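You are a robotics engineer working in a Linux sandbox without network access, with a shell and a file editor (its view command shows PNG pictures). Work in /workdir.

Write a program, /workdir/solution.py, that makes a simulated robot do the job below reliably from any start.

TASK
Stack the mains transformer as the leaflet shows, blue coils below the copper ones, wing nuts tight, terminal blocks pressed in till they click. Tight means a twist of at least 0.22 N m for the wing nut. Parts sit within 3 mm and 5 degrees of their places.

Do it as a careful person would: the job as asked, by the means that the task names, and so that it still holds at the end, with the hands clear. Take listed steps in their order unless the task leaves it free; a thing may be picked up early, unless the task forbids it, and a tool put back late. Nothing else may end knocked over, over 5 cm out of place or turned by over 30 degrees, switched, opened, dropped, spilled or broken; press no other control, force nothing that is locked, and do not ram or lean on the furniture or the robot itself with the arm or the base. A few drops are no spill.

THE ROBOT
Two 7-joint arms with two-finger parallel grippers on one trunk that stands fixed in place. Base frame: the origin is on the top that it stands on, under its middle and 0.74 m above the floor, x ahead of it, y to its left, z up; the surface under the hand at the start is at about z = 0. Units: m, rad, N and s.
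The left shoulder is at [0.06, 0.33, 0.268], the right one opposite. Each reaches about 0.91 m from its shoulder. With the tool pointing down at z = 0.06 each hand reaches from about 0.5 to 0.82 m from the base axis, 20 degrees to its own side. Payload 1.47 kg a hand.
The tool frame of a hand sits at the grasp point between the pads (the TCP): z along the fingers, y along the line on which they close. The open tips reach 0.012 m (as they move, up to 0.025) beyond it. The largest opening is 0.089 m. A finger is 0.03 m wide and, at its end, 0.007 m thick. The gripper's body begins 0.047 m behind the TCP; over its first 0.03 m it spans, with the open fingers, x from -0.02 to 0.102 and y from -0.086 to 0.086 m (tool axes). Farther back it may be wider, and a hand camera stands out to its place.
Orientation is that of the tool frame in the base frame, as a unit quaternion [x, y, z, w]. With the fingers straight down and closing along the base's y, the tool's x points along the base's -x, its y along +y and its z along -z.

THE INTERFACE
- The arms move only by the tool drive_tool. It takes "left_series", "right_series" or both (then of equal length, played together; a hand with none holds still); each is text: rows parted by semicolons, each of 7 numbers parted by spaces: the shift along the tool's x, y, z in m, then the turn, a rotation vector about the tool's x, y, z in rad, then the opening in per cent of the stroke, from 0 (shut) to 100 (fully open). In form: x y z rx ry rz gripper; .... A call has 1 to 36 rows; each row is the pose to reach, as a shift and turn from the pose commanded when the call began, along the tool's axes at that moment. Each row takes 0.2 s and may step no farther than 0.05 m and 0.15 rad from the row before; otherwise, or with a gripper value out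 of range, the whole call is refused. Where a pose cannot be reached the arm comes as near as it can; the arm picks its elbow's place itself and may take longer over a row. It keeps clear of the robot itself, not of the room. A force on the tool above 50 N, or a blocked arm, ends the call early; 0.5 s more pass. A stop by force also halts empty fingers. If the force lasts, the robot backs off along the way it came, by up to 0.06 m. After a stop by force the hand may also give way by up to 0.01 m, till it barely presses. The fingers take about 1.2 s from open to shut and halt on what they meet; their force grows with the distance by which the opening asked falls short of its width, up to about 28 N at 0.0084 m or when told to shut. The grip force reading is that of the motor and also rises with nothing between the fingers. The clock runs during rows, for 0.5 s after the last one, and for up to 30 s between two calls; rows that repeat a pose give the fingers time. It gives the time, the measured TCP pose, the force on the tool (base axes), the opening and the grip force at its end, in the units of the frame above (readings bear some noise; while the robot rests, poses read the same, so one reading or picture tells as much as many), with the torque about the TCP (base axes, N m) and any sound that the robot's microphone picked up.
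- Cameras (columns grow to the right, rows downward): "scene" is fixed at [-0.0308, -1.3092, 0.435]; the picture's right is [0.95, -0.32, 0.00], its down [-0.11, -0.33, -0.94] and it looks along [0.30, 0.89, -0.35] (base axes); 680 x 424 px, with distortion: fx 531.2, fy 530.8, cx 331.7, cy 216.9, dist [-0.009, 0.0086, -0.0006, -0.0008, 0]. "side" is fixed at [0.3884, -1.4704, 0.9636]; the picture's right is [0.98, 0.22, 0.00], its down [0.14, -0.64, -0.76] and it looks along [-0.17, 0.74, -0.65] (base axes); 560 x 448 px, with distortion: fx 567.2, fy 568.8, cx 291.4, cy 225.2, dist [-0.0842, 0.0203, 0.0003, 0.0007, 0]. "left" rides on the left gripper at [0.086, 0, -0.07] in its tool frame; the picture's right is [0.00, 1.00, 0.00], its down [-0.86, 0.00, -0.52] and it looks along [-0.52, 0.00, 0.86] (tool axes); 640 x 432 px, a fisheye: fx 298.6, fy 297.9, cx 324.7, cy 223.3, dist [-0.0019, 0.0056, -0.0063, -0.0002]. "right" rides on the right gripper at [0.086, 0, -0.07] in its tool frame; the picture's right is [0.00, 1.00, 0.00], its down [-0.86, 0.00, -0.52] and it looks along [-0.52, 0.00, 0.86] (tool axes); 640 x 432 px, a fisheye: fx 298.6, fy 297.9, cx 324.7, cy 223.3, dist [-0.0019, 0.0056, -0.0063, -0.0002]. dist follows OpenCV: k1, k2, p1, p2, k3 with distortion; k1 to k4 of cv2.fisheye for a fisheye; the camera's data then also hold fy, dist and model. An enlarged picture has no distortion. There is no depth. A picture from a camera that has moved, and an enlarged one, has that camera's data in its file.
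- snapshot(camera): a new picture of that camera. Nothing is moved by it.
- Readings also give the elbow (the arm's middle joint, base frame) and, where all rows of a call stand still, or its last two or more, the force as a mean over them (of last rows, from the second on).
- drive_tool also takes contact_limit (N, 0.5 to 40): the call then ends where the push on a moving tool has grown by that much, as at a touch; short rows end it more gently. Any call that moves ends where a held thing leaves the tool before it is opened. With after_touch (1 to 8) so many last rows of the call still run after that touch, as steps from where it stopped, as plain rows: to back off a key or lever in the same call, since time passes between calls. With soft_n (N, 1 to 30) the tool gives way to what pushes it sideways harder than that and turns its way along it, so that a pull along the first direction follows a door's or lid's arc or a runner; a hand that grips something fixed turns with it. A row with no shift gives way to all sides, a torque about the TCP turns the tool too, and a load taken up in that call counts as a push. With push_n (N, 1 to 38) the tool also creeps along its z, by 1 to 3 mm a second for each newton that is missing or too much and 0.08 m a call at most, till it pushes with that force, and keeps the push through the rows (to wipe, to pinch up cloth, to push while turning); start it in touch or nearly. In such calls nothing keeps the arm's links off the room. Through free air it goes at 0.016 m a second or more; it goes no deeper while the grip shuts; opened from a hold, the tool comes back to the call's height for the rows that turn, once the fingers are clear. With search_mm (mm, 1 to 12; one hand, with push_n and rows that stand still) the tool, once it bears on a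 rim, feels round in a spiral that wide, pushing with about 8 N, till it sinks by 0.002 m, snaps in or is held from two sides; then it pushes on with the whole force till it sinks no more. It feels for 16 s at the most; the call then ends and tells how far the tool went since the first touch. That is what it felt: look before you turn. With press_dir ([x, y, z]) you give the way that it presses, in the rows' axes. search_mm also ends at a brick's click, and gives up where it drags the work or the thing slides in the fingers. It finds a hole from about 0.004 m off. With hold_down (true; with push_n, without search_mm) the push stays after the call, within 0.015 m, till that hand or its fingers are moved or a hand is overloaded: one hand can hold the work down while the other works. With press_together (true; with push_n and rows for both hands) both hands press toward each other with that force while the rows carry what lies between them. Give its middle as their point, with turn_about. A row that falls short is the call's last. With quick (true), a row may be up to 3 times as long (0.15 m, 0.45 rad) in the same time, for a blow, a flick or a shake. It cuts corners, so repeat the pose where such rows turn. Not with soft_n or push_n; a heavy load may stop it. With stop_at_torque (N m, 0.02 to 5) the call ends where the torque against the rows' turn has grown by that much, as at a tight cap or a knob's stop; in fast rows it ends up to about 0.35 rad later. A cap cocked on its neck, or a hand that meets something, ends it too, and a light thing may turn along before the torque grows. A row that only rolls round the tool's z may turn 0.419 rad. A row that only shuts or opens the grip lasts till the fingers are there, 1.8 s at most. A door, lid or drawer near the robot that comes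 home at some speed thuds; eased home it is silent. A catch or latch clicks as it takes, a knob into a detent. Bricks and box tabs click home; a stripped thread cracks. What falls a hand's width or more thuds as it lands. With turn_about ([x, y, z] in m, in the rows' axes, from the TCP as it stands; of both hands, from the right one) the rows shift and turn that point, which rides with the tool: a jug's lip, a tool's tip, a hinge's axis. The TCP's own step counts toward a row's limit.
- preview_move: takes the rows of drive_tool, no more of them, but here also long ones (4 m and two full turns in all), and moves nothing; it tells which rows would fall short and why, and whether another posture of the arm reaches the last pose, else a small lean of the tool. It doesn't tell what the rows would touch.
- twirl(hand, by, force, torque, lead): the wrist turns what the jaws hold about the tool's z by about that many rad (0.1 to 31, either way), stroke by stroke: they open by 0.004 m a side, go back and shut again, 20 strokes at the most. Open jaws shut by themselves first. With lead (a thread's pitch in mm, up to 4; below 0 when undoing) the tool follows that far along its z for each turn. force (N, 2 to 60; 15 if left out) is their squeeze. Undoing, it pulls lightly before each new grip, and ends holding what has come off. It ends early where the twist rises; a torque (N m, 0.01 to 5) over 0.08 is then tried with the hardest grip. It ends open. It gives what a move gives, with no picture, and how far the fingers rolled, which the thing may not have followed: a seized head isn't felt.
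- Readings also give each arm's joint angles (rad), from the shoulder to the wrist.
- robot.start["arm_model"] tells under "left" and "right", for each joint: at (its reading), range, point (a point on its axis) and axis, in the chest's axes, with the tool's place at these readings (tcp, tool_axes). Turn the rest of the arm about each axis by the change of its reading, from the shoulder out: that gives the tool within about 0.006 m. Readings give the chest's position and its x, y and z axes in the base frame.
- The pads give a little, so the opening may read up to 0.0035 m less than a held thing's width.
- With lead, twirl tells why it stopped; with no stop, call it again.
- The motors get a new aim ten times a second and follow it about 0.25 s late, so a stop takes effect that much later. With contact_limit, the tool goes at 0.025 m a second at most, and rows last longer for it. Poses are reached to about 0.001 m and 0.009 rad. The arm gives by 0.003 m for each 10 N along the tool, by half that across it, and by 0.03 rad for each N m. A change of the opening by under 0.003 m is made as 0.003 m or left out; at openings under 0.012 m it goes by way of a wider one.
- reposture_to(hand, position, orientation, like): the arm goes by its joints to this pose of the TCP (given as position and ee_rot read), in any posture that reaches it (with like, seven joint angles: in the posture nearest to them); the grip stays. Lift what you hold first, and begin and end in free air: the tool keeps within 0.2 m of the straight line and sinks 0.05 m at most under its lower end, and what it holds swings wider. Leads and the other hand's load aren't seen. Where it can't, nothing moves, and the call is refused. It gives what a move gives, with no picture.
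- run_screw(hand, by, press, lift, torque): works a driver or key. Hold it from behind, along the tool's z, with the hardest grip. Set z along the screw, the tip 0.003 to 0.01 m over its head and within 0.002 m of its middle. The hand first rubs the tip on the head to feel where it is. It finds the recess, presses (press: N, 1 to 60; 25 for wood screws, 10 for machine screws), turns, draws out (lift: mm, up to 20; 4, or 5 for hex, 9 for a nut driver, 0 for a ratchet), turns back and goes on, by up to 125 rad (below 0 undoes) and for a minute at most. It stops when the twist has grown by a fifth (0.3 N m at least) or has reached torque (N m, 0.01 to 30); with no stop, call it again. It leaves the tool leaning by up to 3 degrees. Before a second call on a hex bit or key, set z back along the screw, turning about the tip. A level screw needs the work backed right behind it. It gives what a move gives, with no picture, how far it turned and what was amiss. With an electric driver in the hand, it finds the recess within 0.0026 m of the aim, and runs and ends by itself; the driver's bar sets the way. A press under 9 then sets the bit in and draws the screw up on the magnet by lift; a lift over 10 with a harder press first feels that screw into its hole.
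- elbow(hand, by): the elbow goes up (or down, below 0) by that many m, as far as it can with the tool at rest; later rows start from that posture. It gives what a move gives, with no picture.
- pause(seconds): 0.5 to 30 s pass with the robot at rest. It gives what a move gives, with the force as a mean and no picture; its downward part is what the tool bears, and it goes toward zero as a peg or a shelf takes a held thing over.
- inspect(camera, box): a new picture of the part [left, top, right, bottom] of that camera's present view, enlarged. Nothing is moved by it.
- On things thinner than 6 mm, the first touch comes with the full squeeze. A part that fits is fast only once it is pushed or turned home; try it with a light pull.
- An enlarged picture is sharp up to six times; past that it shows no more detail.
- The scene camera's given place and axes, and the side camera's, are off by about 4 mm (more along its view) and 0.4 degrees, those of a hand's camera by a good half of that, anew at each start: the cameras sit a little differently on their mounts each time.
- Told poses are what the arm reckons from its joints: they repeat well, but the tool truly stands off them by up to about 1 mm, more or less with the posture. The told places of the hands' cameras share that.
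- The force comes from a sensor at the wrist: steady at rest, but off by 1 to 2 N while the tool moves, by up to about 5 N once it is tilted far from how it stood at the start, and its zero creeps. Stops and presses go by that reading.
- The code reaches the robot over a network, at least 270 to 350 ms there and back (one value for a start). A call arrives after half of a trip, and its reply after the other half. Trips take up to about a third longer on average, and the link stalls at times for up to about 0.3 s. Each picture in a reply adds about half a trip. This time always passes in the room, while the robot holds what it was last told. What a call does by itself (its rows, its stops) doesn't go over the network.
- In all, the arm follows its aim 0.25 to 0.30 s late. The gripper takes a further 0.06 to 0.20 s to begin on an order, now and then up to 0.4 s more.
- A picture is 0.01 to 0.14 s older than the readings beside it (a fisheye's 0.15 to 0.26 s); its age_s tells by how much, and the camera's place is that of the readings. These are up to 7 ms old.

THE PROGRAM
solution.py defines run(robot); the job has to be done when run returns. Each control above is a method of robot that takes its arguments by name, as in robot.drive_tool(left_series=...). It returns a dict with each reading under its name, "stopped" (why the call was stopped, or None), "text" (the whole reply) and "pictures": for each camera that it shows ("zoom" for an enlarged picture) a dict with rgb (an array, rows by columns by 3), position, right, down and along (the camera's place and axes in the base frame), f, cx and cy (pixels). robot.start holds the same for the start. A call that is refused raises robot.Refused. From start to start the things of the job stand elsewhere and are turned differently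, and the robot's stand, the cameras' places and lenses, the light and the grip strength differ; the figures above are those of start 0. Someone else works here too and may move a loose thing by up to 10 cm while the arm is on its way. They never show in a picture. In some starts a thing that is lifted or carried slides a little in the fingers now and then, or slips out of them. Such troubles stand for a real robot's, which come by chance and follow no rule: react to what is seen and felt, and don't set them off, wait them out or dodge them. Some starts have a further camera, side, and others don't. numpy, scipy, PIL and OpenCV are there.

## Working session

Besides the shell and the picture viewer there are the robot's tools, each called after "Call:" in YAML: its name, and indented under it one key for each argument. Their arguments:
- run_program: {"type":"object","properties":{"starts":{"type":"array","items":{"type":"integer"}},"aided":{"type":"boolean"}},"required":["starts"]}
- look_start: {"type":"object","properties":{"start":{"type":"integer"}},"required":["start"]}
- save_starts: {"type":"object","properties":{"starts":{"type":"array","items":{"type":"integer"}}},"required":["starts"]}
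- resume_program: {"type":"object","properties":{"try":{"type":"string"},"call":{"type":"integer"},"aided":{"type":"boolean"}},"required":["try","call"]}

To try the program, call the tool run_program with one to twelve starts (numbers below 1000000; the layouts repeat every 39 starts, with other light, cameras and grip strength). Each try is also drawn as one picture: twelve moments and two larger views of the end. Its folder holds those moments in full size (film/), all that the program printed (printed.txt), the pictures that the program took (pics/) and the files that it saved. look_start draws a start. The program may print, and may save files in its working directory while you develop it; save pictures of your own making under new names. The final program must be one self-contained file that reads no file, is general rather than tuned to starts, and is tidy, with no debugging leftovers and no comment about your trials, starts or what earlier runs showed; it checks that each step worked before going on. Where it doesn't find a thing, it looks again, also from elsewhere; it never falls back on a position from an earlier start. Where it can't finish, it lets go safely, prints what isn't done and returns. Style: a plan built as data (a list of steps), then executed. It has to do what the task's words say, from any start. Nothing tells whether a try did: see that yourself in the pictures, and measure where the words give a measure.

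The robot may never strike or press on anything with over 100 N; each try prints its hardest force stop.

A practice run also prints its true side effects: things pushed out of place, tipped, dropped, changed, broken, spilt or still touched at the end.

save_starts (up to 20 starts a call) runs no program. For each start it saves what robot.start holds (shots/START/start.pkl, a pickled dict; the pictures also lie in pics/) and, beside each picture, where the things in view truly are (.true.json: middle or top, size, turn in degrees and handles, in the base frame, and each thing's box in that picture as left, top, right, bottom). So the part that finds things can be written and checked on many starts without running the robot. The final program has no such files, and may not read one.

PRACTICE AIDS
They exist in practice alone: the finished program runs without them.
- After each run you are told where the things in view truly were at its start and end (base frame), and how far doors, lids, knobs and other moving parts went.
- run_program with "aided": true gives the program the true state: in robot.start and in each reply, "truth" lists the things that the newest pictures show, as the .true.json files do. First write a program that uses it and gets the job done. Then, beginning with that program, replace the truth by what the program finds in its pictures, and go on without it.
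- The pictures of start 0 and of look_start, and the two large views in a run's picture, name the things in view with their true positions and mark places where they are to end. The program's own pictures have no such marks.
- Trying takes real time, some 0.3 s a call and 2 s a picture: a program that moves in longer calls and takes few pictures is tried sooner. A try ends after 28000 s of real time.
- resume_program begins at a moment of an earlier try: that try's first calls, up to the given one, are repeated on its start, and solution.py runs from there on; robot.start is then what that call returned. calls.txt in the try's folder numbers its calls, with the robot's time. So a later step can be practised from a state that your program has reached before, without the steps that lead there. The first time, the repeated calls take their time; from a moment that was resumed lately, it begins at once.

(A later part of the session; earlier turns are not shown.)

```bash
cd /workdir && cat src/c_vision.py
```

```text
# ---------------------------------------------------------------- pictures and model fitting

EDGE_FLOOR = 3.0                    # grey levels a pixel at which an edge counts by half
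ON_TOP = np.array([5 * MM, 5 * MM, 0.05 * MM, 0.001, 0.001, 0.2])
LOOSE = np.array([5 * MM, 5 * MM, 3 * MM, 0.2, 0.2, 0.2])
MOUNT_PLAY = np.array([2.5 * MM] * 3 + [0.004] * 3)


def sample(image, pixels):
    flat = pixels.reshape(-1, 2).astype(np.float32)
    padded = np.pad(flat, ((0, -len(flat) % 1024), (0, 0))).reshape(-1, 1024, 2)
    values = cv2.remap(image, padded, None, cv2.INTER_LINEAR)
    return values.reshape(-1, image.shape[2])[:len(flat)].reshape(*pixels.shape[:-1], -1)


def edge_field(image, blur):
    """Edge strength (0 to 1) times the cosine and sine of twice the edge's direction."""
    smooth = cv2.GaussianBlur(image, (0, 0), blur)
    gx, gy = (cv2.Sobel(smooth, cv2.CV_32F, *order) * (max(blur, 1.0) / 8) for order in ((1, 0), (0, 1)))
    xx, yy, xy = (gx * gx).mean(2), (gy * gy).mean(2), (gx * gy).mean(2)
    return np.dstack([yy - xx, -2 * xy]) / (xx + yy + EDGE_FLOOR ** 2)[..., None]


def doubled(directions):
    x, y = directions[..., 0], directions[..., 1]
    return np.stack([x * x - y * y, 2 * x * y], -1)


def colour_match(image, colour):
    """How well white-balanced pixels fit a named colour, from 0 to 1."""
    red, green, blue = np.moveaxis(np.log(image + 4), -1, 0)
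    warm, leafy = red - blue, green - (red + blue) / 2
    margin = {
        "red": lambda: np.minimum(red - green - 0.45, -leafy - 0.15),
        "blue": lambda: np.minimum(-warm - 0.6, blue - green - 0.35),
        "green": lambda: leafy - 0.3,
        "wood": lambda: np.minimum(warm - 0.25, leafy + 0.05),
        "brown": lambda: np.minimum(warm - 0.25, leafy + 0.12),
        "pale": lambda: np.minimum(0.35 - np.hypot(warm - 0.08, 2 * leafy), green - 4.75),
        "grey": lambda: 0.35 - np.hypot(warm, 2 * leafy),
    }[colour]()
    return np.clip(0.5 + margin / 0.2, 0, 1)


class Picture:
    """A picture of a hand's camera. The hand holds the correction of the camera's mount."""

    def __init__(self, data, hand):
        self.data, self.hand = data, hand
        self.tool, self.opening = hand.pose, hand.opening
        self.image = data["rgb"].astype(np.float32)
        axes = Rotation.from_matrix(np.stack([data["right"], data["down"], data["along"]], 1)).as_matrix()
        self.told_mount = inverse(self.tool) @ make_pose(axes, data["position"])
        self.cache = {}

    @property
    def camera(self):
        return self.tool @ self.hand.mount_error @ self.told_mount

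    def project(self, points):
        data = self.data
        local = to_local(self.camera, points)
        if data.get("model") == "fisheye":
            off_axis = np.maximum(np.hypot(local[..., 0], local[..., 1]), 1e-9)
            angle = np.minimum(np.arctan2(off_axis, local[..., 2]), 1.3)
            scale = angle * np.polyval([*data["dist"][::-1], 1], angle ** 2) / off_axis
        else:
            scale = 1 / np.maximum(local[..., 2], 1e-3)
        return local[..., :2] * scale[..., None] * (data["f"], data.get("fy", data["f"])) + (data["cx"], data["cy"])

    def inside(self, pixels):
        height, width = self.image.shape[:2]
        within = (pixels > 3).all(-1) & (pixels < (width - 4, height - 4)).all(-1)
        if self.data.get("model") == "fisheye":
            within &= np.linalg.norm(pixels - (self.data["cx"], self.data["cy"]), axis=-1) < self.data["f"]
        return within

    def footprint(self):
        """The part of the bench (x, y from and to) that the picture shows well."""
        ticks = np.arange(-0.4, 0.41, 0.02)
        points = np.array(list(itertools.product(ticks, ticks, [0.0]))) + self.camera[:3, 3] * (1, 1, 0)
        steep = unit(self.camera[:3, 3] - points)[:, 2] > 0.74
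        points = points[self.inside(self.project(points)) & steep, :2]
        return np.concatenate([points.min(0, initial=9), points.max(0, initial=-9)])

    def pixel_size(self, point):
        return np.linalg.norm(point - self.camera[:3, 3]) / self.data["f"]

    def directions(self, points, tangents):
        pixels = self.project(points)
        return pixels, unit(self.project(points + 1e-4 * tangents) - pixels)

    def filtered(self, function, blur):
        blur = 0.7 * 1.5 ** max(0, round(math.log(max(blur, 0.7) / 0.7, 1.5)))
        if (function, blur) not in self.cache:
            self.cache[function, blur] = function(self.image, blur)
        return self.cache[function, blur]

    def balanced(self, pixels):
        """Colours at the pixels, with the cast of the picture's grey parts taken out."""
        if "cast" not in self.cache:
            colours = self.image[::4, ::4].reshape(-1, 3) + 1
            grey = colours[(colours.max(1) < 1.35 * colours.min(1)) & (colours.min(1) > 40)]
            self.cache["cast"] = np.median(grey / grey.mean(1, keepdims=True), 0) if len(grey) > 500 else 1
        return (sample(self.image, pixels) / self.cache["cast"]).astype(np.float32)

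    def unhidden(self, points, others, skin=-1 * MM):
        eye = self.camera[:3, 3]
        free = self.inside(self.project(points))
        hiders = [(thing.shape.solids, self.tool @ self.hand.in_hand if thing is self.hand.load else thing.pose)
                  for thing in others]
        for solids, pose in [(hand_solids(self.opening), self.tool), *hiders]:
            free &= ~hidden_by(solids, to_local(pose, eye), to_local(pose, points), skin)
        return free

    def shows(self, thing, others):
        """Whether the thing is in plain view, and not far off."""
        points = to_world(thing.pose, thing.shape.edges[:, :3])
        steep = unit(self.camera[:3, 3] - thing.pose[:3, 3])[2] > 0.74
        return steep and self.unhidden(points, [other for other in others if other.shape.edges.size]).mean() > 0.7

    def explained(self, things):
        """A mask of the pixels that the hand and the things take up; of a board, only its rim."""
        mask = np.zeros(self.image.shape[:2], np.uint8)
        grid = np.array(list(itertools.product((-1, -0.5, 0, 0.5, 1), repeat=3)))
        solids = [(hand_solids(self.opening), self.tool)]
        for thing in things:
            if thing.kind == "board":
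                rim = self.project(to_world(thing.pose, thing.shape.edges[:, :3]))
                for column, row in np.clip(rim, -99, 999).astype(int).tolist():
                    cv2.circle(mask, (column, row), 3, 1, -1)
            elif thing.kind not in ("pedestal", "blocks"):
                solids.append((thing.shape.solids, thing.pose))
        for solid, pose in [(solid, pose) for group, pose in solids for solid in group]:
            points = to_world(pose, solid[:3] + grid * (solid[3:6] + 2 * MM))
            points = points[(points[:, 2] > -5 * MM) & (points[:, 2] < self.camera[2, 3] - 0.02)]
            if len(points):
                cv2.fillConvexPoly(mask, cv2.convexHull(np.clip(self.project(points), -999, 1999).astype(np.int32)), 1)
        return mask[..., None].astype(np.float32)

    def visible_edges(self, shape, pose, others):
        eye = to_local(pose, self.camera[:3, 3])
        edges = shape.outline(eye)
        edges = edges[~hidden_by(shape.solids, eye, edges[:, :3], 0.45 * MM)]
        return edges[self.unhidden(to_world(pose, edges[:, :3]), others, -0.5 * MM)]


def blurred(image, blur):
    return cv2.GaussianBlur(image, (0, 0), blur)


def nearest_edges(picture, points, tangents, reach):
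    """For each model sample: the edge found across it, the way across, and whether there is one."""
    pixels, along = picture.directions(points, tangents)
    across = along[:, ::-1] * (-1, 1)
    span = max(1.5, reach / picture.pixel_size(points.mean(0)))
    step = max(0.5, span / 8)
    offsets = np.arange(-math.ceil(span / step) - 2, math.ceil(span / step) + 3) * step
    grid = (pixels[:, None, None] + offsets[:, None, None] * across[:, None, None]
            + np.arange(-2, 3)[:, None] * max(1.0, step) * along[:, None, None])
    profile = sample(picture.filtered(blurred, step), grid).mean(2)
    slope = np.sqrt(((profile[:, 2:] - profile[:, :-2]) ** 2).mean(2))
    before, peak, after = slope[:, :-2], slope[:, 1:-1], slope[:, 2:]
    offsets = offsets[2:-2]
    merit = ((peak >= before) & (peak > after)) * peak / (peak + 12) * np.exp(-0.7 * (offsets / span) ** 2)
    best = (np.arange(len(points)), merit.argmax(1))
    fine = 0.5 * (before - after)[best] / np.minimum((before - 2 * peak + after)[best], -1e-6)
    found = (merit[best] > 0) & (peak[best] > 2.0)
    return pixels + across * (offsets[best[1]] + step * np.clip(fine, -1, 1))[:, None], across, found


def edge_equations(picture, shape, pose, others, reach):
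    """Distances (m) from the model's edges to the seen ones, their points, and their gradients."""
    edges = picture.visible_edges(shape, pose, others)
    if len(edges) < 6:
        return np.zeros(0), np.zeros((0, 3)), np.zeros((0, 3))
    points = to_world(pose, edges[:, :3])
    seen, across, found = nearest_edges(picture, points, edges[:, 3:] @ pose[:3, :3].T, reach)
    pixels = picture.project(points)
    gradient = np.stack([((picture.project(points + 1e-5 * e) - pixels) * across).sum(1) for e in np.eye(3)], 1) / 1e-5
    scale = np.linalg.norm(gradient, axis=1)
    return (((seen - pixels) * across).sum(1) / scale)[found], points[found], (gradient / scale[:, None])[found]


def twist_rows(frame, points, gradient):
    local = gradient @ frame[:3, :3]
    return np.hstack([local, np.cross(to_local(frame, points), local)])


def refine(shape, pose, pictures, others, play=ON_TOP, axes=np.eye(3), reach=2 * MM, calibrate=False):
    """Moves the model onto the pictures' edges, within play along axes; may fit the mount too."""
    start = make_pose(axes, pose[:3, 3])
    hand = pictures[0].hand
    play = np.concatenate([play, MOUNT_PLAY if calibrate else np.full(6, 1e-9)])
    twist = np.concatenate([np.zeros(6), to_twist(hand.mount_error) if calibrate else np.zeros(6)])
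    body = inverse(start) @ pose
    for stage in np.repeat(np.geomspace(reach, min(reach, 0.45 * MM), 4), 2):
        normal, pull = np.diag(play ** -2.0), -twist * play ** -2.0
        for picture in pictures:
            miss, points, gradient = edge_equations(picture, shape, pose, others, stage)
            rows = np.hstack([twist_rows(make_pose(axes, pose[:3, 3]), points, gradient),
                              -twist_rows(picture.tool, points, gradient)])
            noise = max(stage / 3, 0.4 * picture.pixel_size(pose[:3, 3]))
            weights = 0.25 / (noise ** 2 + miss ** 2)
            normal += rows.T @ (rows * weights[:, None])
            pull += rows.T @ (miss * weights)
        twist += play * np.linalg.solve(normal * np.outer(play, play), pull * play)
        pose = start @ from_twist(twist[:6]) @ body
        if calibrate:
            hand.mount_error = from_twist(twist[6:])
    return pose


def support(shape, pose, pictures, others):
    """How much of the model's visible outline the pictures bear out, from 0 to 1."""
    votes = []
    for picture in pictures:
        edges = picture.visible_edges(shape, pose, others)
        if len(edges):
            pixels, along = picture.directions(to_world(pose, edges[:, :3]), edges[:, 3:] @ pose[:3, :3].T)
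            strengths = picture.filtered(edge_field, 0.2 * MM / picture.pixel_size(pose[:3, 3]))
            votes += list((sample(strengths, pixels) * doubled(along)).sum(1))
    return float(np.sum(votes) / max(len(votes), 30))


def sweep(shape, pose, pictures, others, spans, step, axes=np.eye(3)):
    """The best pose on a grid that runs over spans (three shifts, three turns) along axes."""
    steps = [step] * 3 + [min(1.2 * step / shape.radius, 0.12)] * 3
    ticks = [np.arange(-round(span / s), round(span / s) + 1) * s for span, s in zip(spans, steps)]
    shifts = np.array(list(itertools.product(*ticks[:3]))) @ axes.T
    best = (-1.0, pose)
    for angles in itertools.product(*ticks[3:]):
        turned = make_pose(Rotation.from_rotvec(axes @ angles).as_matrix() @ pose[:3, :3], pose[:3, 3])
        total, count = np.zeros(len(shifts)), 0
        for picture in pictures:
            edges = picture.visible_edges(shape, turned, others)
            edges = edges[::1 + len(edges) // 150]
            if len(edges):
                points = to_world(turned, edges[:, :3])
                along = picture.directions(points, edges[:, 3:] @ turned[:3, :3].T)[1]
                strengths = picture.filtered(edge_field, 0.4 * step / picture.pixel_size(pose[:3, 3]))
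                total += (sample(strengths, picture.project(points + shifts[:, None])) * doubled(along)).sum((1, 2))
                count += len(edges)
        scores = total / max(count, 30)
        if scores.max() > best[0]:
            best = (scores.max(), shift(*shifts[scores.argmax()]) @ turned)
    return best[1]


def face_colour(shape, lying, pose, pictures, others):
    """How well the colour of the thing's upper face fits."""
    points = to_world(pose @ inverse(lying.pose), np.c_[lying.face, np.full(len(lying.face), lying.level)])
    votes = [vote for picture in pictures for vote in
             colour_match(picture.balanced(picture.project(points)), shape.colour)[picture.unhidden(points, others)]]
    return float(np.mean(votes)) if votes else 0.0


def face_template(shape, lying, heading, cell):
    """The upper face's edges and colour as a correlation kernel."""
    pose = turn(Z, heading) @ lying.pose
    eye = to_local(pose, np.array([0.0, 1e-3, 5.0]))
    edges = shape.outline(eye)
    edges = edges[~hidden_by(shape.solids, eye, edges[:, :3], 0.45 * MM)]
    points, tangents = to_world(pose, edges[:, :3]), edges[:, 3:] @ pose[:3, :3].T
    level = (abs(points[:, 2] - lying.level) < 2.5 * MM) & (abs(tangents[:, 2]) < 0.5)
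    half = math.ceil(np.linalg.norm(points[level, :2], axis=1).max() / cell) + 1
    kernel = np.zeros((2 * half + 1, 2 * half + 1, 3), np.float32)
    columns, rows = np.rint(points[level, :2] / cell + half).astype(int).T
    np.add.at(kernel[..., :2], (rows, columns), doubled(unit(tangents[level, :2])) / level.sum())
    columns, rows = np.rint(lying.face @ turn(Z, heading)[:2, :2].T / cell + half).astype(int).T
    np.add.at(kernel[..., 2], (rows, columns), 0.5 / len(rows))
    return kernel


def detect(kind, lying, floor, picture, area, others, count):
    """Likely poses of a kind lying on a floor, from its upper face; area is x, y from and to."""
    shape = SHAPES[kind]
    cell = float(np.clip(shape.radius / 25, 1.4 * MM, 3 * MM))
    margin = shape.radius + 2 * cell
    xs, ys = (np.arange(area[k] - margin, area[k + 2] + margin, cell) for k in (X, Y))
    plane = np.dstack([*np.meshgrid(xs, ys), np.full((len(ys), len(xs)), floor + lying.level)])
    pixels = picture.project(plane)
    view = blurred(picture.balanced(pixels), 0.5)
    layers = np.dstack([edge_field(view, 1.0), colour_match(view, shape.colour) - 1])
    layers[..., :2] *= 1 - sample(picture.explained(others), pixels)
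    layers = np.where(picture.inside(pixels)[..., None], layers, (0, 0, -1)).astype(np.float32)
    best, headings = np.full(plane.shape[:2], -1.0), np.zeros(plane.shape[:2])
    for heading in np.arange(0, lying.period + 1e-6, min(2.2 * cell / shape.radius, 0.2)):
        kernel = face_template(shape, lying, heading, cell)
        scores = np.pad(cv2.matchTemplate(layers, kernel, cv2.TM_CCORR), len(kernel) // 2, constant_values=-1)
        headings[scores > best] = heading
        best = np.maximum(best, scores)
    best[(plane[..., :2] < area[:2]).any(2) | (plane[..., :2] > area[2:]).any(2)] = -1
    poses = []
    while len(poses) < count and best.max() > 0.15:
        peak = np.unravel_index(best.argmax(), best.shape)
        best[np.linalg.norm(plane - plane[peak], axis=2) < max(0.012, 0.3 * shape.radius)] = -1
        pose = shift(*plane[peak][:2], floor) @ turn(Z, headings[peak]) @ lying.pose
        if all(distance_to(t.shape.solids, to_local(t.pose, pose[:3, 3])) > -1 * MM for t in others):
            poses.append(pose)
    return poses
```

```bash
cd /workdir && cat src/d_arm.py src/e_bench.py
```

```text
# ---------------------------------------------------------------- arms and hands

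STROKE = 0.0887
ROW_SHIFT, ROW_TURN, ROWS_A_CALL = 0.045, 0.135, 36
JOINT_MARGIN = 0.08
FAR = 30 * MM


def polar(poses, base):
    """Radius and bearing from an arm's base, height, bearing less heading, and lean."""
    x, y = poses[..., 0, 3] - base[0], poses[..., 1, 3] - base[1]
    bearing = np.arctan2(y, x)
    heading = np.arctan2(poses[..., 0, 1], -poses[..., 1, 1])
    return np.stack([np.hypot(x, y), bearing, poses[..., 2, 3], wrapped(bearing - heading), lean_of(poses)], -1)


def lean_of(poses):
    return np.arctan2(poses[..., 2, 0], -poses[..., 2, 2])


def from_polar(place, base):
    radius, bearing, height, twist, lean = place
    position = (base[0] + radius * math.cos(bearing), base[1] + radius * math.sin(bearing), height)
    return tool_pose(position, bearing - twist, lean)


class Arm:
    """The joints of one arm, to judge beforehand which poses it reaches in comfort."""

    def __init__(self, model, chest):
        axes, points = np.array(model["axis"]) @ chest[:3, :3].T, to_world(chest, np.array(model["point"]))
        self.at, self.base, self.hand_side = np.array(model["at"]), points[0], round(axes[0, 2])
        self.low, self.high = (np.array(model["range"]) + (JOINT_MARGIN, -JOINT_MARGIN)).T
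        self.tool = chest @ make_pose(np.transpose(model["tool_axes"]), model["tcp"])
        self.axes, self.points = np.c_[axes, np.zeros(7)], np.c_[points, np.ones(7)]
        self.screws = np.zeros((7, 4, 4))
        self.screws[:, :3, :3] = np.cross(np.eye(3), axes[:, None])
        self.screws[:, :3, 3] = np.cross(points, axes)

    def forward(self, joints):
        """Tool poses, and each joint's axis and a point on it."""
        frames, axes, points = np.tile(np.eye(4), (len(joints), 1, 1)), [], []
        for k, screw in enumerate(self.screws):
            axes.append(frames[:, :3] @ self.axes[k])
            points.append(frames[:, :3] @ self.points[k])
            angle = (joints[:, k] - self.at[k])[:, None, None]
            frames = frames @ (np.eye(4) + np.sin(angle) * screw + (1 - np.cos(angle)) * (screw @ screw))
        return frames @ self.tool, np.stack(axes, 1), np.stack(points, 1)

    def solve(self, poses):
        """Joint angles for the poses, and a cost that grows near the limits (inf: out of reach)."""
        place = polar(poses @ shift(z=-0.25), self.base)
        joints = np.tile([0.0, 0.2, 0.0, 2.0, 0.0, 1.0, 0.0], (len(poses), 1))
        joints[:, 0], joints[:, 6] = self.hand_side * place[:, 1], self.hand_side * place[:, 3]
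        freedom = np.array([1, 1, 0.25, 1, 1, 1, 1])
        for _ in range(24):
            tools, axes, points = self.forward(joints)
            turns = Rotation.from_matrix(poses[:, :3, :3] @ tools[:, :3, :3].swapaxes(1, 2)).as_rotvec()
            miss = np.c_[poses[:, :3, 3] - tools[:, :3, 3], 0.3 * turns]
            rates = np.dstack([np.cross(axes, tools[:, None, :3, 3] - points), 0.3 * axes]) * freedom[:, None]
            step = (rates @ np.linalg.solve(rates.swapaxes(1, 2) @ rates + 2e-4 * np.eye(6), miss[..., None]))[..., 0]
            step /= np.maximum(1, abs(step).max(1, keepdims=True) / 0.35)
            joints = np.clip(joints + step * freedom, self.low, self.high)
        room = np.minimum(joints - self.low, self.high - joints).min(1)
        stretch = np.linalg.norm(points[:, 5] - self.base, axis=1)
        cost = (np.clip(1 - room / 0.3, 0, 1) + np.clip((stretch - 0.6) / 0.04, 0, 2)
                + 0.3 * abs(joints[:, 2]) + 0.2 * joints[:, 4] ** 2 + 0.03 * joints[:, 6] ** 2)
        return joints, np.where((np.linalg.norm(miss, axis=1) < 1.5 * MM) & (stretch < 0.643), cost, np.inf)

    def link_balls(self, joints):
        """Balls (x, y, z, radius) round the wrist and forearm."""
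        points = self.forward(joints)[2]
        shares = np.array([0.0, 0.25, 0.5])[:, None]
        middles = points[:, None, 5] * (1 - shares) + points[:, None, 3] * shares
        return np.dstack([middles, np.full(middles.shape[:2], 0.065)])


def hand_balls(opening):
    """Balls (x, y, z, radius) that fill fingers, body and camera, in the tool frame."""
    y, tip = opening / 2 / MM, tip_reach(opening) / MM
    half = [(x, y + 3.5, tip - back, 3.5) for x in (-12, -6, 0, 6, 12) for back in (3.5, 10, 17)]
    half += [(x, y + 3.5, tip - back, 3.5) for x in (-12, 12) for back in (26, 35, 44)]
    half += [(x, y + 7, tip - back, 7) for x in (-4, 4) for back in (25, 36, 47)]
    half += [(x, y + out, tip - back, 13) for x in (-3, 3) for out, back in ((12, 57), (24, 69), (36, 83))]
    half += [(0, 11, -65, 20), (0, 32, -65, 20), (0, 26, -95, 28), (0, 15, -140, 40),
             (-42, 10, -105, 16), (-42, 10, -122, 16)]
    middle = [(93, 0, -83, 25), (50, 0, -122, 12), (64, 0, -112, 12), (78, 0, -103, 12),
              (0, 0, -190, 52), (0, 0, -240, 55)]
    return np.vstack([half, np.multiply(half, (1, -1, 1, 1)), middle]) * MM


def load_balls(shape):
    """Balls that fill a carried part, in its own frame."""
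    half = (abs(shape.solids[:, :3]) + shape.solids[:, 3:6]).max(0)
    radius = max(half.min(), 7 * MM)
    ticks = [np.linspace(-1, 1, math.ceil(h / radius)) * max(h - radius, 0) for h in half]
    return np.array([(*middle, 1.3 * radius) for middle in itertools.product(*ticks)])


def moved_balls(poses, balls):
    middles = balls[..., :3] @ poses[..., :3, :3].swapaxes(-1, -2) + poses[..., None, :3, 3]
    return np.concatenate([middles, np.broadcast_to(balls[..., 3:], (*middles.shape[:-1], 1))], -1)


def clearance(balls, things, above=-np.inf, below=np.inf):
    """The least distance, up to FAR, of each set of balls from the solids whose tops lie in a range."""
    gaps = np.full(balls.shape[:-1], FAR)
    for thing in things:
        solids = thing.shape.solids
        tops = to_world(thing.pose, solids[:, :3])[:, 2] + solids[:, 3:6] @ abs(thing.pose[2, :3])
        solids = solids[(tops > above) & (tops <= below)]
        if len(solids):
            local = to_local(thing.pose, balls[..., :3])
            reach = balls[..., 3:] + FAR
            near = ((local > (solids[:, :3] - solids[:, 3:6]).min(0) - reach)
                    & (local < (solids[:, :3] + solids[:, 3:6]).max(0) + reach)).all(-1)
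            gaps[near] = np.minimum(gaps[near], distance_to(solids, local[near]) - balls[near][:, 3])
    return gaps.min(-1)


def between(start, end, shift_step=ROW_SHIFT, turn_step=ROW_TURN):
    """Evenly spaced poses after start up to end."""
    twist = to_twist(inverse(start) @ end)
    count = max(1, math.ceil(np.linalg.norm(twist[:3]) / shift_step - 1e-6),
                math.ceil(np.linalg.norm(twist[3:]) / turn_step - 1e-6))
    return [start @ from_twist(twist * k / count) for k in range(1, count + 1)]


class Hand:
    """One arm with its gripper and camera.

    Rows count from the commanded pose, which the robot does not tell and reaches with some
    scatter. It is kept as aim: the sum of the rows, drawn toward the readings.
    """

    def __init__(self, robot, name):
        self.robot, self.name = robot, name
        start = robot.start
        self.arm = Arm(start["arm_model"][name], make_pose(np.transpose(start["chest axes"]), start["chest position"]))
        self.mount_error, self.calibrated = np.eye(4), False
        self.load, self.in_hand, self.heard = None, None, ""
        self.read(start)
        self.asked = self.opening
        self.lens = Picture(start["pictures"][name], self)

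    def read(self, reply, aim=None, trust=0.35):
        self.pose = make_pose(Rotation.from_quat(reply[self.name + "_ee_rot"]).as_matrix(),
                              reply[self.name + "_position"])
        self.aim = self.pose if aim is None else aim @ from_twist(trust * to_twist(inverse(aim) @ self.pose))
        self.opening = reply[self.name + "_opening"]
        self.joints = np.array(reply[self.name + "_joint angles"])
        self.force = np.array(reply[self.name + "_ft_force"])
        self.torque = np.array(reply[self.name + "_wrist_torque"])
        self.heard += " ".join(str(value) for key, value in reply.items() if "sound" in key)
        if self.load:
            self.load.pose = self.pose @ self.in_hand

    def series(self, poses):
        share = float(np.clip(100 * self.asked / STROKE, 0, 100))
        rows = (" ".join(f"{value:.5f}" for value in (*to_twist(inverse(self.aim) @ pose), share)) for pose in poses)
        return {self.name + "_series": ";".join(rows)}

    def drive(self, rows, trust=0.35, **options):
        """Plays the poses as rows, and tells why the robot stopped early, if it did."""
        reply = self.robot.drive_tool(**self.series(rows), **options)
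        short = any("out of reach" in key for key in reply)
        self.read(reply, None if short or reply["stopped"] else rows[-1], trust)
        if self.load and self.opening < self.held_width - 5 * MM:
            raise Slipped(f"the {self.load.kind} slipped from the fingers")
        if short:
            raise Trouble(f"the {self.name} arm fell short")
        return reply["stopped"]

    def follow(self, poses):
        """Moves through free air along the poses."""
        rows = [row for a, b in zip([self.aim, *poses], poses) for row in between(a, b)]
        while rows:
            rows = between(self.aim, rows[0])[:-1] + rows + rows[-1:] * (len(rows) < ROWS_A_CALL)
            stopped = self.drive(rows[:ROWS_A_CALL], 0.35 if len(rows) < 5 else 0.8)
            if stopped:
                raise Trouble(f"the {self.name} hand was stopped: {stopped}")
            rows = rows[ROWS_A_CALL:]

    def lower(self, pose, limit, step):
        """Comes straight down to the pose until the push grows by limit; tells how far above it that was."""
        top = raised(pose, self.aim[2, 3] - pose[2, 3])
        rows = between(self.aim, top, 1 * MM, 0.02) + between(top, pose, max(step, (top - pose)[2, 3] / 24))
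        stopped = self.drive(rows[-ROWS_A_CALL:], 0.1, contact_limit=limit)
        short = self.pose[2, 3] - pose[2, 3]
        if stopped and gap_between(self.pose, pose) < 1.5 * MM:
            self.aim = raised(pose, short)
        return short

    def rise(self, height):
        self.follow([raised(self.aim, height)])

    def would_reach(self, poses):
        poses = poses[::-1][::1 + len(poses) // ROWS_A_CALL][::-1]
        return "fall short" not in self.robot.preview_move(**self.series(poses))["text"]

    def set_fingers(self, opening):
        self.asked = min(opening, STROKE)
        self.drive([self.aim] * 2, 0.0)

    def snapshot(self):
        return Picture(self.robot.snapshot(camera=self.name)["pictures"][self.name], self)

    def zoom(self, point, size):
        """An enlarged picture that spans size at the point."""
        point = to_world(self.lens.tool @ inverse(self.pose), point)
        height, width = self.lens.image.shape[:2]
        half = int(np.clip(size / 2 / self.lens.pixel_size(point), 45, 170))
        column, row = np.clip(self.lens.project(point), half, (width - half, height - half)).astype(int).tolist()
        box_asked = [column - half, row - half, column + half, row + half]
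        return Picture(self.robot.inspect(camera=self.name, box=box_asked)["pictures"]["zoom"], self)

    def balls(self):
        """Balls round the hand and what it carries, in the tool frame."""
        own = hand_balls(max(self.opening, self.asked))
        return np.vstack([own, moved_balls(self.in_hand, load_balls(self.load.shape))]) if self.load else own


# ---------------------------------------------------------------- what lies on the bench

# Kind, how many there are, and the height of what it is laid out on.
KIT = [("board", 1, 0), ("bar", 1, 12), ("spacer", 4, 17), ("blue coil", 2, 0), ("copper coil", 2, 0),
       ("sleeve", 2, 10), ("washer", 2, 18), ("yoke", 1, 0), ("terminal", 2, 0), ("nut", 2, 0)]
LAID_OUT_AT = {kind: height * MM for kind, _, height in KIT}
BENCH_HALF_WIDTH = 0.56
FOUND_SUPPORT, FOUND_COLOUR = 0.33, 0.45


def overlap(one, other):
    return np.concatenate([np.maximum(one[:2], other[:2]), np.minimum(one[2:], other[2:])])


def square_about(pose, half):
    return np.concatenate([pose[:2, 3] - half, pose[:2, 3] + half])


def distinct(things):
    """The things by falling score, less those that lie within a better one."""
    kept = []
    for thing in sorted(things, key=lambda thing: -thing.score):
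        if all(gap_between(thing.pose, other.pose) > min(thing.shape.radius, 20 * MM) for other in kept):
            kept.append(thing)
    return kept


class Bench:
    """The things that have been found, and where."""

    def __init__(self):
        self.things = [Thing("robot", np.eye(4))]
        self.fitted = []
        self.room = Thing("room", np.eye(4))
        self.area = np.array([-0.05, -1.05, 0.7, 0.7])

    def of_kind(self, kind):
        return [thing for thing in self.things if thing.kind == kind]

    def loose(self, kind):
        return [thing for thing in self.of_kind(kind) if thing not in self.fitted]

    def besides(self, *left_out):
        return [thing for thing in self.things if thing not in left_out]

    def obstacles(self, hand, *left_out):
        return self.besides(*left_out) + [self.room, Thing("parked arm", shift(hand.arm.base[0], -hand.arm.base[1]))]

    def floor_under(self, point):
        """The height of the highest low top of a holder under the point."""
        column = np.array([(point[0], point[1], z) for z in np.arange(40, -1, -1) * MM])
        gaps = np.min([distance_to(thing.shape.solids, to_local(thing.pose, column))
                       for thing in self.things if not thing.shape.grips], 0)
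        return float(column[gaps < 0.5 * MM, 2].max(initial=0.0))

    def judged(self, kind, pose, picture):
        pose = refine(SHAPES[kind], pose, [picture], self.things, reach=3 * MM)
        return Thing(kind, pose, support(SHAPES[kind], pose, [picture], self.things))

    def candidates(self, kind, lying, floor, picture, area):
        """Things of the kind that the picture bears out, lying on the floor or on a holder above it."""
        shape, eye = SHAPES[kind], picture.camera[:3, 3]
        for pose in detect(kind, lying, floor, picture, area, self.things, 8):
            rise = self.floor_under(pose[:3, 3]) if shape.grips and not floor else 0
            pose = shift(*(eye - pose[:3, 3]) * rise / (eye[2] - pose[2, 3])) @ pose
            if face_colour(shape, lying, pose, [picture], self.things) > FOUND_COLOUR / 2:
                thing = self.judged(kind, pose, picture)
                if thing.score > FOUND_SUPPORT and face_colour(shape, lying, thing.pose, [picture],
                                                               self.things) > FOUND_COLOUR:
                    yield thing

    def find(self, kind, count, pictures, area, ways):
        """Adds the likeliest things of the kind; ways are pairs of a rest and a floor."""
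        found = []
        for picture in pictures if count else []:
            seen = overlap(overlap(area, picture.footprint()), picture.camera[1, 3] + np.array([-9, -0.22, 9, 0.22]))
            if min(seen[2:] - seen[:2]) > 0.02:
                found += [thing for way in ways for thing in self.candidates(kind, *way, picture, seen)]
        found = distinct(found)[:count + 4]
        for thing in found:
            views = [self.judged(kind, thing.pose, picture).score for picture in pictures
                     if picture.shows(thing, self.things)]
            thing.score = float(np.mean([thing.score, *views]))
        found = [thing for thing in distinct(found)[:count] if thing.score > FOUND_SUPPORT]
        self.things += found
        return found

    def find_core(self, pictures):
        if not self.find("core", 1, pictures, self.area, [(SHAPES["core"].rests[0], 0.0)]):
            return False
        self.core = self.of_kind("core")[0]
        middle = self.core.pose[1, 3]
        self.room.pose = shift(y=middle)
        self.area[1::2] = middle - BENCH_HALF_WIDTH, middle + BENCH_HALF_WIDTH
        shape = SHAPES["leaflet"]
        near = [picture for picture in pictures if abs(picture.camera[1, 3] - middle) < 0.45]
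        pose = sweep(shape, shift(0.54, middle) @ shape.rests[0].pose, near, [], (0.06, 0.25, 0, 0, 0, 0.14), 6 * MM)
        self.things.append(Thing("leaflet", refine(shape, pose, near, [], ON_TOP, reach=8 * MM)))
        return True

    def find_kit(self, pictures):
        for kind, count, _ in KIT:
            shape = SHAPES[kind]
            for thing in self.find(kind, count - len(self.of_kind(kind)), pictures, self.area,
                                   [(shape.rests[0], LAID_OUT_AT[kind])]):
                if shape.holder:
                    self.things.append(Thing(shape.holder, raised(thing.pose, -thing.pose[2, 3])))
            for board in self.of_kind("board"):
                if sum(to_local(board.pose, washer.pose[:3, 3])[1] for washer in self.of_kind("washer")) > 0:
                    board.pose = board.pose @ turn(Z, math.pi)

    def free_spots(self, thing, near):
        """Bare places on the bench for the thing, spread out, the best first."""
        xs, ys = np.arange(0.14, 0.52, 0.02), np.arange(self.area[1] + 0.1, self.area[3] - 0.1, 0.02)
        points = np.array(list(itertools.product(xs, ys, [5 * MM])))
        room = np.min([distance_to(t.shape.solids, to_local(t.pose, points)) for t in self.besides(thing)], 0)
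        room -= thing.shape.radius
        cost = np.linalg.norm(points[:, :2] - near, axis=1) + 5 * np.clip(0.06 - room, 0, None)
        cost[room < 15 * MM] = np.inf
        while np.isfinite(cost.min()):
            best = points[cost.argmin()]
            cost[np.linalg.norm(points - best, axis=1) < 0.09] = np.inf
            yield shift(best[0], best[1])
```

```bash
cd /workdir && cat src/f_planner.py src/h_plan.py dev/hooks.py build.py
```

```text
# ---------------------------------------------------------------- choosing grips and routes

LEANS = (math.radians(-32), math.radians(62))
FINGER_ROOM, LET_GO_ROOM = 6 * MM, 3 * MM       # between a pad and the part, going in and coming out
TIP_CLEAR, LET_GO_HEIGHT = 0.7 * MM, 3.5 * MM
LOOK_HEIGHT = 70 * MM
EXTRA_LEG, GOOD_ROUTE = 1.5, 2.0


@dataclass(eq=False)
class Grip:
    tool: np.ndarray        # in the part's frame
    width: float
    cost: float


@dataclass(eq=False)
class Seat:
    """Where a part is to go. It is lowered the last rise over or into the holder."""
    pose: np.ndarray        # in the frame of the holder, or of the base if there is none
    holder: Thing = None
    rise: float = 0.0
    max_lean: float = LEANS[1]

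    @property
    def place(self):
        return self.holder.pose @ self.pose if self.holder else self.pose


@dataclass(eq=False)
class Leg:
    hand: Hand
    grip: Grip
    seat: Seat
    last: bool


def undersides(shape, standing=False):
    """The shape's resting poses, one for each side that it can lie on."""
    poses = [lying.pose @ same for lying in shape.rests if lying.stands or not standing for same in shape.alike]
    return list({tuple(np.round(pose[2], 4) + 0.0): pose for pose in poses[::-1]}.values())


def best_cover(patch, floors):
    """Where the middle of the pads' tip goes (tool x, z) to cover the patch best, clear of the floors."""
    tips = np.dstack(np.meshgrid(np.arange(-16, 16.1, 1), np.arange(-8, 16.1, 0.25))).reshape(-1, 2) * MM
    tips += patch.mean(0)
    for down, depth in floors:
        tips = tips[tips @ down + 11 * MM * abs(down[0]) - 4.5 * MM * (down[1] - 1) <= depth + 1e-6]
    if not len(tips):
        return None, 0.0
    offset = patch - tips[:, None]
    corner = np.stack([abs(offset[..., 0]) - 11 * MM, offset[..., 1] + 4.5 * MM], -1)
    inside = 4.5 * MM - np.linalg.norm(np.maximum(corner, 0), axis=-1)
    cover = np.clip(inside / (3 * MM), 0, 1).mean(1)
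    best = np.argmax(cover - 2 * abs(tips[:, 0] - patch[:, 0].mean()) - tips[:, 1])
    return tips[best], float(cover[best])


@functools.cache
def grips_of(kind):
    """All ways to hold a part with the closing axis level and the tips clear of what it lies on."""
    shape, grips = SHAPES[kind], {}
    sides = undersides(shape)
    for (axis, width, patch), sign, angle in itertools.product(shape.grips, (1, -1), np.arange(24) * math.pi / 12):
        ahead = np.eye(3)[Z if abs(axis[Z]) < 0.5 else Y]
        frame = make_pose(np.stack([np.cross(sign * axis, ahead), sign * axis, ahead], 1), (0, 0, 0)) @ turn(Y, angle)
        floors = [(-(side @ frame)[2, ::2], side[2, 3]) for side in sides
                  if abs((side @ frame)[2, 1]) < 0.01 and LEANS[0] < lean_of(side @ frame) < LEANS[1]]
        for dips in itertools.product({-TIP_CLEAR, shape.dip or -TIP_CLEAR}, repeat=len(floors)) if floors else []:
            tip, cover = best_cover(to_local(frame, patch)[:, ::2],
                                    [(down, depth + dip) for (down, depth), dip in zip(floors, dips)])
            if cover > 0.12:
                tool = frame @ shift(tip[0], 0, tip[1] - tip_reach(width))
                balls = moved_balls(tool, hand_balls(width + 2 * FINGER_ROOM))
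                if clearance(balls, [Thing(kind, np.eye(4))]) > 2 * MM:
                    grips[np.round(tool, 5).tobytes()] = Grip(tool, width, 1.5 * (1 - cover))
    return list(grips.values())


class Planner:
    """Finds the hand, the grip and the stops by which a part gets to its seat."""

    def __init__(self, bench, hands):
        self.bench, self.hands = bench, hands
        self.failed = []        # tool poses that a hand did not reach after all

    def tool_costs(self, hand, tools, width, thing, floor, rise, placing):
        """What speaks against working at the tool poses, coming down from above (inf: impossible)."""
        joints, costs = hand.arm.solve(tools)
        for other, tool in self.failed:
            if other is hand:
                costs[np.linalg.norm((tools - tool)[:, :3] * (0.2, 0.2, 0.2, 1), axis=(1, 2)) < 0.04] = np.inf
        good = np.flatnonzero(np.isfinite(costs))
        if len(good):
            tools, top = tools[good], rise + (LOOK_HEIGHT / 2 if placing else LOOK_HEIGHT)
            obstacles = self.bench.obstacles(hand, thing)
            balls = moved_balls(tools, hand_balls(width + 2 * (LET_GO_ROOM if placing else FINGER_ROOM)))
            balls = np.hstack([balls, hand.arm.link_balls(joints[good])]) + (0, 0, LET_GO_HEIGHT * placing, 0)
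            under = clearance(balls, obstacles, below=floor + 1.5 * MM)
            beside = np.min([clearance(balls + (0, 0, height, 0), obstacles, above=floor + 1.5 * MM)
                             for height in np.linspace(0, top, 2 + int(top / 0.025))], 0)
            costs[good] += (0.5 * hand.arm.solve(raised(tools, top))[1] + 1.2 * abs(lean_of(tools))
                            + np.clip(1 - beside / (12 * MM), 0, 1))
            costs[good[(under < -0.6 * MM) | (beside < 1.5 * MM)]] = np.inf
        return costs

    def costs(self, thing, poses, placing, rise=0.0, max_lean=LEANS[1]):
        """Costs by pose, hand and grip of taking the thing from, or putting it in, each of the poses."""
        grips = grips_of(thing.kind)
        widths = np.array([grip.width for grip in grips])
        tools = np.array(poses)[:, None] @ np.array([grip.tool for grip in grips])
        leans = lean_of(tools)
        usable = (abs(tools[..., 2, 1]) < 0.3) & (leans > LEANS[0] - 0.1) & (abs(leans) < max_lean + 0.03)
        floor = min(pose[2, 3] - thing.shape.solids[0, 3:6] @ abs(pose[2, :3])
                    + thing.shape.solids[0, :3] @ pose[2, :3] for pose in poses)
        costs = np.full((len(self.hands), *usable.shape), np.inf)
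        for width in set(widths[usable.any(0)]):
            chosen = usable & (widths == width)
            _, first, back = np.unique(np.round(tools[chosen] + 1e-7, 4), axis=0, return_index=True, return_inverse=True)
            for k, hand in enumerate(self.hands):
                costs[k, chosen] = self.tool_costs(hand, tools[chosen][first], width, thing, floor, rise,
                                                   placing)[back.ravel()]
        return costs.swapaxes(0, 1) + [grip.cost / 2 for grip in grips]

    def stops(self, thing, seat):
        """Groups of seats in which the thing could wait for another grip, the likeliest first."""
        for board in self.bench.of_kind("board") if thing.kind == "terminal" else []:
            for side in (1, -1):
                slot = shift(0, side * 35 * MM, BOARD_TOP + 8 * MM)
                if clearance(np.r_[(board.pose @ slot)[:3, 3], 0.02][None], self.bench.besides(board, thing)) > 0:
                    yield [Seat(slot @ turn(Z, angle), board, 7 * MM) for angle in (0, math.pi)]
        halfway = (thing.pose[:2, 3] + 2 * seat.place[:2, 3]) / 3
        for spot in itertools.islice(self.bench.free_spots(thing, halfway), 12):
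            yield [Seat(spot @ turn(Z, k * math.pi / 6) @ side) for side in undersides(thing.shape, True)
                   for k in range(12)]

    def leg(self, thing, costs, seat, last):
        hand, grip = np.unravel_index(costs.argmin(), costs.shape)
        return Leg(self.hands[hand], grips_of(thing.kind)[grip], seat, last)

    def first_leg(self, thing, seat):
        """The first leg of the cheapest route, of up to three legs, from where the thing is to the seat."""
        start = self.costs(thing, [thing.pose], False)[0]
        seats = [replace(seat, pose=seat.pose @ same) for same in thing.shape.alike]
        ends = self.costs(thing, [each.place for each in seats], True, seat.rise, seat.max_lean)
        direct = (start + ends).min((1, 2))
        best, leg = direct.min(), self.leg(thing, start + ends[direct.argmin()], seats[direct.argmin()], True)
        firsts, lasts = [], []
        for count, group in enumerate(self.stops(thing, seat)):
            if best < GOOD_ROUTE + 1.5 * count or np.isinf(start).all() or np.isinf(ends).all():
                break
            poses = [stop.place for stop in group]
            for stop, put, take in zip(group, self.costs(thing, poses, True, group[0].rise),
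                                       self.costs(thing, poses, False)):
                firsts.append(((start + put).min() + EXTRA_LEG, stop, start + put, take))
                lasts.append(((take + ends.min(0)).min(), stop, put))
            firsts, lasts = ([entry for entry in entries if np.isfinite(entry[0])] for entries in (firsts, lasts))
            for there, stop, costs, take in sorted(firsts, key=lambda entry: entry[0])[:60]:
                onward = min([(take + ends.min(0)).min()]
                             + [(take + put).min() + EXTRA_LEG + rest_cost
                                for rest_cost, _, put in sorted(lasts, key=lambda entry: entry[0])[:30]])
                if there + onward < best:
                    best, leg = there + onward, self.leg(thing, costs, stop, False)
        if np.isinf(best):
            raise Trouble(f"no hand can bring the {thing.kind} to its place")
        leg.cost = best
        return leg

    def path(self, hand, end):
        """A swing round the arm's base to the end pose, high enough above all things."""
        base, balls = hand.arm.base, hand.balls()
        obstacles = self.bench.obstacles(hand, hand.load)
        first, last = polar(hand.pose, base), polar(end, base)
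        if abs(first[3]) > 2 and first[3] * hand.arm.hand_side * hand.joints[6] < 0:
            first[3] -= math.copysign(2 * math.pi, first[3])
        change = abs(last - first)
        count = 2 + int(max(change[0] / 0.03, change[1] * max(first[0], last[0]) / 0.03, *(change[3:] / 0.12)))
        shares = np.linspace(0, 1, count)
        paths = []
        for bulge in (0.0, -0.08, 0.08, -0.16, 0.16, -0.28):
            places = first + shares[:, None] * (last - first)
            places[:, 0] += bulge * np.sin(math.pi * shares) ** 0.5
            poses = np.array([from_polar(place, base) for place in places])
            spread = moved_balls(poses, balls)
            lowest = (spread[..., 2] - spread[..., 3]).min(1)
            lifts = np.maximum(0.12 - lowest, 0) if count > 3 else np.zeros(count)
            margins = np.clip(np.minimum(shares, 1 - shares) * count * 6 * MM, 1 * MM, 18 * MM)
            for _ in range(16):
                spread = moved_balls(np.array([raised(*pair) for pair in zip(poses, lifts)]), balls)
                blocked = clearance(spread, obstacles) < margins
                lifts += 0.02 * blocked
                if not blocked.any():
                    break
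            heights = np.pad(places[:, 2] + lifts, 1, mode="edge")
            poses[:, 2, 3] = np.max([heights[:-2], heights[1:-1], heights[2:]], 0)
            joints, costs = hand.arm.solve(poses[1:])
            if not blocked.any() and clearance(hand.arm.link_balls(joints), obstacles[:-1]).min() > 0:
                paths.append((min(costs.max(), 9) + 10 * lifts.max() + 2 * abs(bulge), [*poses, end]))
                if paths[-1][0] < 1.2:
                    break
        for _, poses in sorted(paths, key=lambda entry: entry[0]):
            if hand.would_reach(poses):
                return poses
        return None


# ---------------------------------------------------------------- the leaflet's steps

@dataclass
class Step:
    kind: str
    x: float            # the part's middle along the core (mm)
    z: float            # and its height (mm)
    rise: float         # how far it is lowered over its leg or stud (mm)


def pair(kind, x, bottom, height, over):
    return [Step(kind, side * x, bottom + height / 2, over - bottom) for side in (1, -1)]


PLAN = [
    *pair("spacer", LEG, PLATE_TOP, 6, LEG_TOP),
    *pair("blue coil", LEG, PLATE_TOP + 6, 28, LEG_TOP),
    *pair("spacer", LEG, PLATE_TOP + 34, 6, LEG_TOP),
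    *pair("copper coil", LEG, PLATE_TOP + 40, 28, LEG_TOP),
    Step("yoke", 0, LEG_TOP + 12, 0),
    *pair("sleeve", STUD, COLLAR_TOP, 94, STUD_TOP),
    Step("bar", 0, BAR_TOP - 4, STUD_TOP - BAR_TOP + 8),
    *pair("washer", STUD, BAR_TOP, 3, STUD_TOP),
]


def run(robot):
    worker = Worker(robot)
    worker.find_everything()
    for step in PLAN:
        worker.bring(step.kind, Seat(shift(step.x * MM, 0, step.z * MM), worker.bench.core, step.rise * MM))
# ---- dev hooks
import time as _time, pickle as _pickle, traceback as _tb, os as _os
_LOG=open('log.txt','w'); _T0=_time.time(); _ST={'calls':0,'clock':0,'n':0,'truth':None}
np.set_printoptions(suppress=True,precision=2,linewidth=200)
_os.makedirs('v',exist_ok=True)
def log(*a):
    _LOG.write('[%d %.0f %.0fs] '%(_ST['calls'],_ST['clock'],_time.time()-_T0)+' '.join(str(x) for x in a)+'\n');_LOG.flush()
def _d(T):
    return '(%.1f %.1f %.1f y%.1f t%.1f)'%(*(T[:3,3]*1e3),math.degrees(math.atan2(T[1,0],T[0,0])),math.degrees(math.acos(min(1,np.abs(T[2,:3]).max()))))
def _tool(T):
    return '(%.1f %.1f %.1f h%.0f l%.0f)'%(*(T[:3,3]*1e3),math.degrees(math.atan2(T[0,1],-T[1,1])),math.degrees(lean_of(T)))
class _Robot:
    def __init__(s,r): s._r=r; s.start=r.start; s.Refused=r.Refused
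    def __getattr__(s,n):
        f=getattr(s._r,n)
        def g(**k):
            _ST['calls']+=1
            try: r=f(**k)
            except s._r.Refused as e:
                log('REFUSED',n,e);raise
            _ST['clock']=r.get('clock',_ST['clock'])
            if 'truth' in r and r['truth']: _ST['truth']=r['truth']
            if n=='preview_move':
                if 'fall short' in r['text']: log('  preview:',r['text'][:260].replace('\n',' '))
            elif n not in('inspect','snapshot'):
                h=k.get('hand') or ('left' if 'left_series' in k else 'right')
                T=make_pose(Rotation.from_quat(r[h+'_ee_rot']).as_matrix(),r[h+'_position'])
                opt={a:b for a,b in k.items() if 'series' not in a and a not in('like','orientation','position')}
                rows=k[h+'_series'].count(';')+1 if h+'_series' in k else ''
                ex={a:b for a,b in r.items() if a not in s.start and 'joints allow' not in a and a!='truth' and 'mean force' not in a and not a.startswith('stopped')}
                log('   .',n[:5],h[0],rows,opt or '',_tool(T),'op %.1f'%(r[h+'_opening']*1e3),'g%.0f'%r[h+'_gripper_force'],'F',r[h+'_ft_force'],'Tz',r[h+'_wrist_torque'][2],'q3 %.1f q7 %.1f'%(r[h+'_joint angles'][2],r[h+'_joint angles'][6]),(r['stopped'] or '').replace('the force on the tool changed by as much as was asked; the commanded pose now lies on the row','contact').replace(' hand)',')')[:110],ex or '')
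            return r
        return g
def _wrap(cls,name,before=None,after=None):
    f=getattr(cls,name,None)
    if f is None: return
    def g(*a,**k):
        c=before(*a,**k) if before else None
        try: r=f(*a,**k)
        except Trouble as e:
            if not hasattr(e,'seen'): e.seen=1; log('TROUBLE in',name,':',e)
            raise
        if after: after(r,c,*a,**k)
        return r
    setattr(cls,name,g)
def _draw(pic,thing,pose,others):
    im=(255*(pic.image/255)**.8).astype(np.uint8).copy()
    e=pic.visible_edges(thing.shape,pose,others)
    for u in pic.project(to_world(pose,e[:,:3])): cv2.circle(im,(int(u[0]*16),int(u[1]*16)),20,(255,0,255),-1,cv2.LINE_AA,4)
    return im
def _keep(pic):
    ok,jpg=cv2.imencode('.jpg',pic.data['rgb'],[1,95])
    return dict({k:v for k,v in pic.data.items() if k!='rgb'},jpg=jpg,tool=pic.tool,opening=pic.opening,mount=pic.hand.mount_error)
def _measured(r,c,w,thing,pictures,*a,**k):
    _ST['n']+=1;n=_ST['n'];others=w.bench.besides(thing)
    D=thing.pose[:3,3]-c[:3,3]
    log('  measure#%d'%n,thing.kind,r,'s%.2f'%thing.score,_d(thing.pose),'moved',D*1e3,'%.1fdeg'%math.degrees(angle_between(c,thing.pose)))
    _pickle.dump(dict(kind=thing.kind,before=c,after=thing.pose,args=a,kw=k,pics=[_keep(p) for p in pictures],others=[(t.kind,t.pose) for t in others]),open('v/%03d.pkl'%n,'wb'))
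_wrap(Worker,'measure',lambda w,t,*a,**k:t.pose,_measured)
_wrap(Planner,'first_leg',lambda *a:_time.time(),lambda r,c,p,t,s:log('LEG',t.kind,_d(t.pose),r.hand.name,'w%.0f'%(r.grip.width*1e3),_tool(t.pose@r.grip.tool),'->',_tool(r.seat.place@r.grip.tool),'last' if r.last else 'stop','cost %.1f'%getattr(r,'cost',0),'%.1fs'%(_time.time()-c)))
_wrap(Worker,'calibrate',lambda w,h:h.calibrated,lambda r,c,w,h:c or log('CALIBRATED',h.name,h.calibrated,to_twist(h.mount_error)*1e3))
_wrap(Bench,'find',None,lambda r,c,b,kind,*a,**k:log('FIND',kind,['%s %.2f'%(_d(t.pose),t.score) for t in r]))
for _n in('take','put','travel','swing','align','bring','straighten','search_near'):
    _wrap(Worker,_n,lambda *a,_n=_n,**k:log(' >',_n) if _n in('put','straighten','search_near') else None)
_W={}
_wrap(Worker,'__init__',None,lambda r,c,w,*a:_W.update(w=w))
def _save_state(*a,**k):
    w=_W['w'];b=w.bench
    _pickle.dump(dict(things=[(t.kind,t.pose,t in b.fitted,{k:v for k,v in vars(t).items() if k not in('kind','pose')}) for t in b.things],area=b.area,room=b.room.pose,mount={n:(h.mount_error,h.calibrated) for n,h in w.hands.items()},parked=[h.name for h in w.parked]),open('v/state%04d.pkl'%_ST['calls'],'wb'))
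_wrap(Planner,'first_leg',_save_state)
def _restore(w,blob):
    import base64
    st=_pickle.loads(base64.b64decode(blob));b=w.bench;b.things=[]
    for k,p,f,x in st['things']:
        t=Thing(k,p);vars(t).update(x);b.things.append(t)
        if f:b.fitted.append(t)
    b.core=b.of_kind('core')[0];b.area=st['area'];b.room.pose=st['room']
    for n,(m,c) in st['mount'].items(): w.hands[n].mount_error,w.hands[n].calibrated=m,c
    w.parked={w.hands[n] for n in st['parked']}
_run=run
def run(robot):
    try: _run(_Robot(robot))
    except Exception:
        log(_tb.format_exc());print(_tb.format_exc()[-300:])
    _save_state();log('END')
import glob,sys
src=''.join(open(f).read() for f in sorted(glob.glob('/workdir/src/*.py')))
for extra in sys.argv[1:]: src+='\n\n'+open(f'/workdir/dev/{extra}.py').read()
compile(src,'solution.py','exec');open('/workdir/solution.py','w').write(src);print(len(src.splitlines()),'lines')
```

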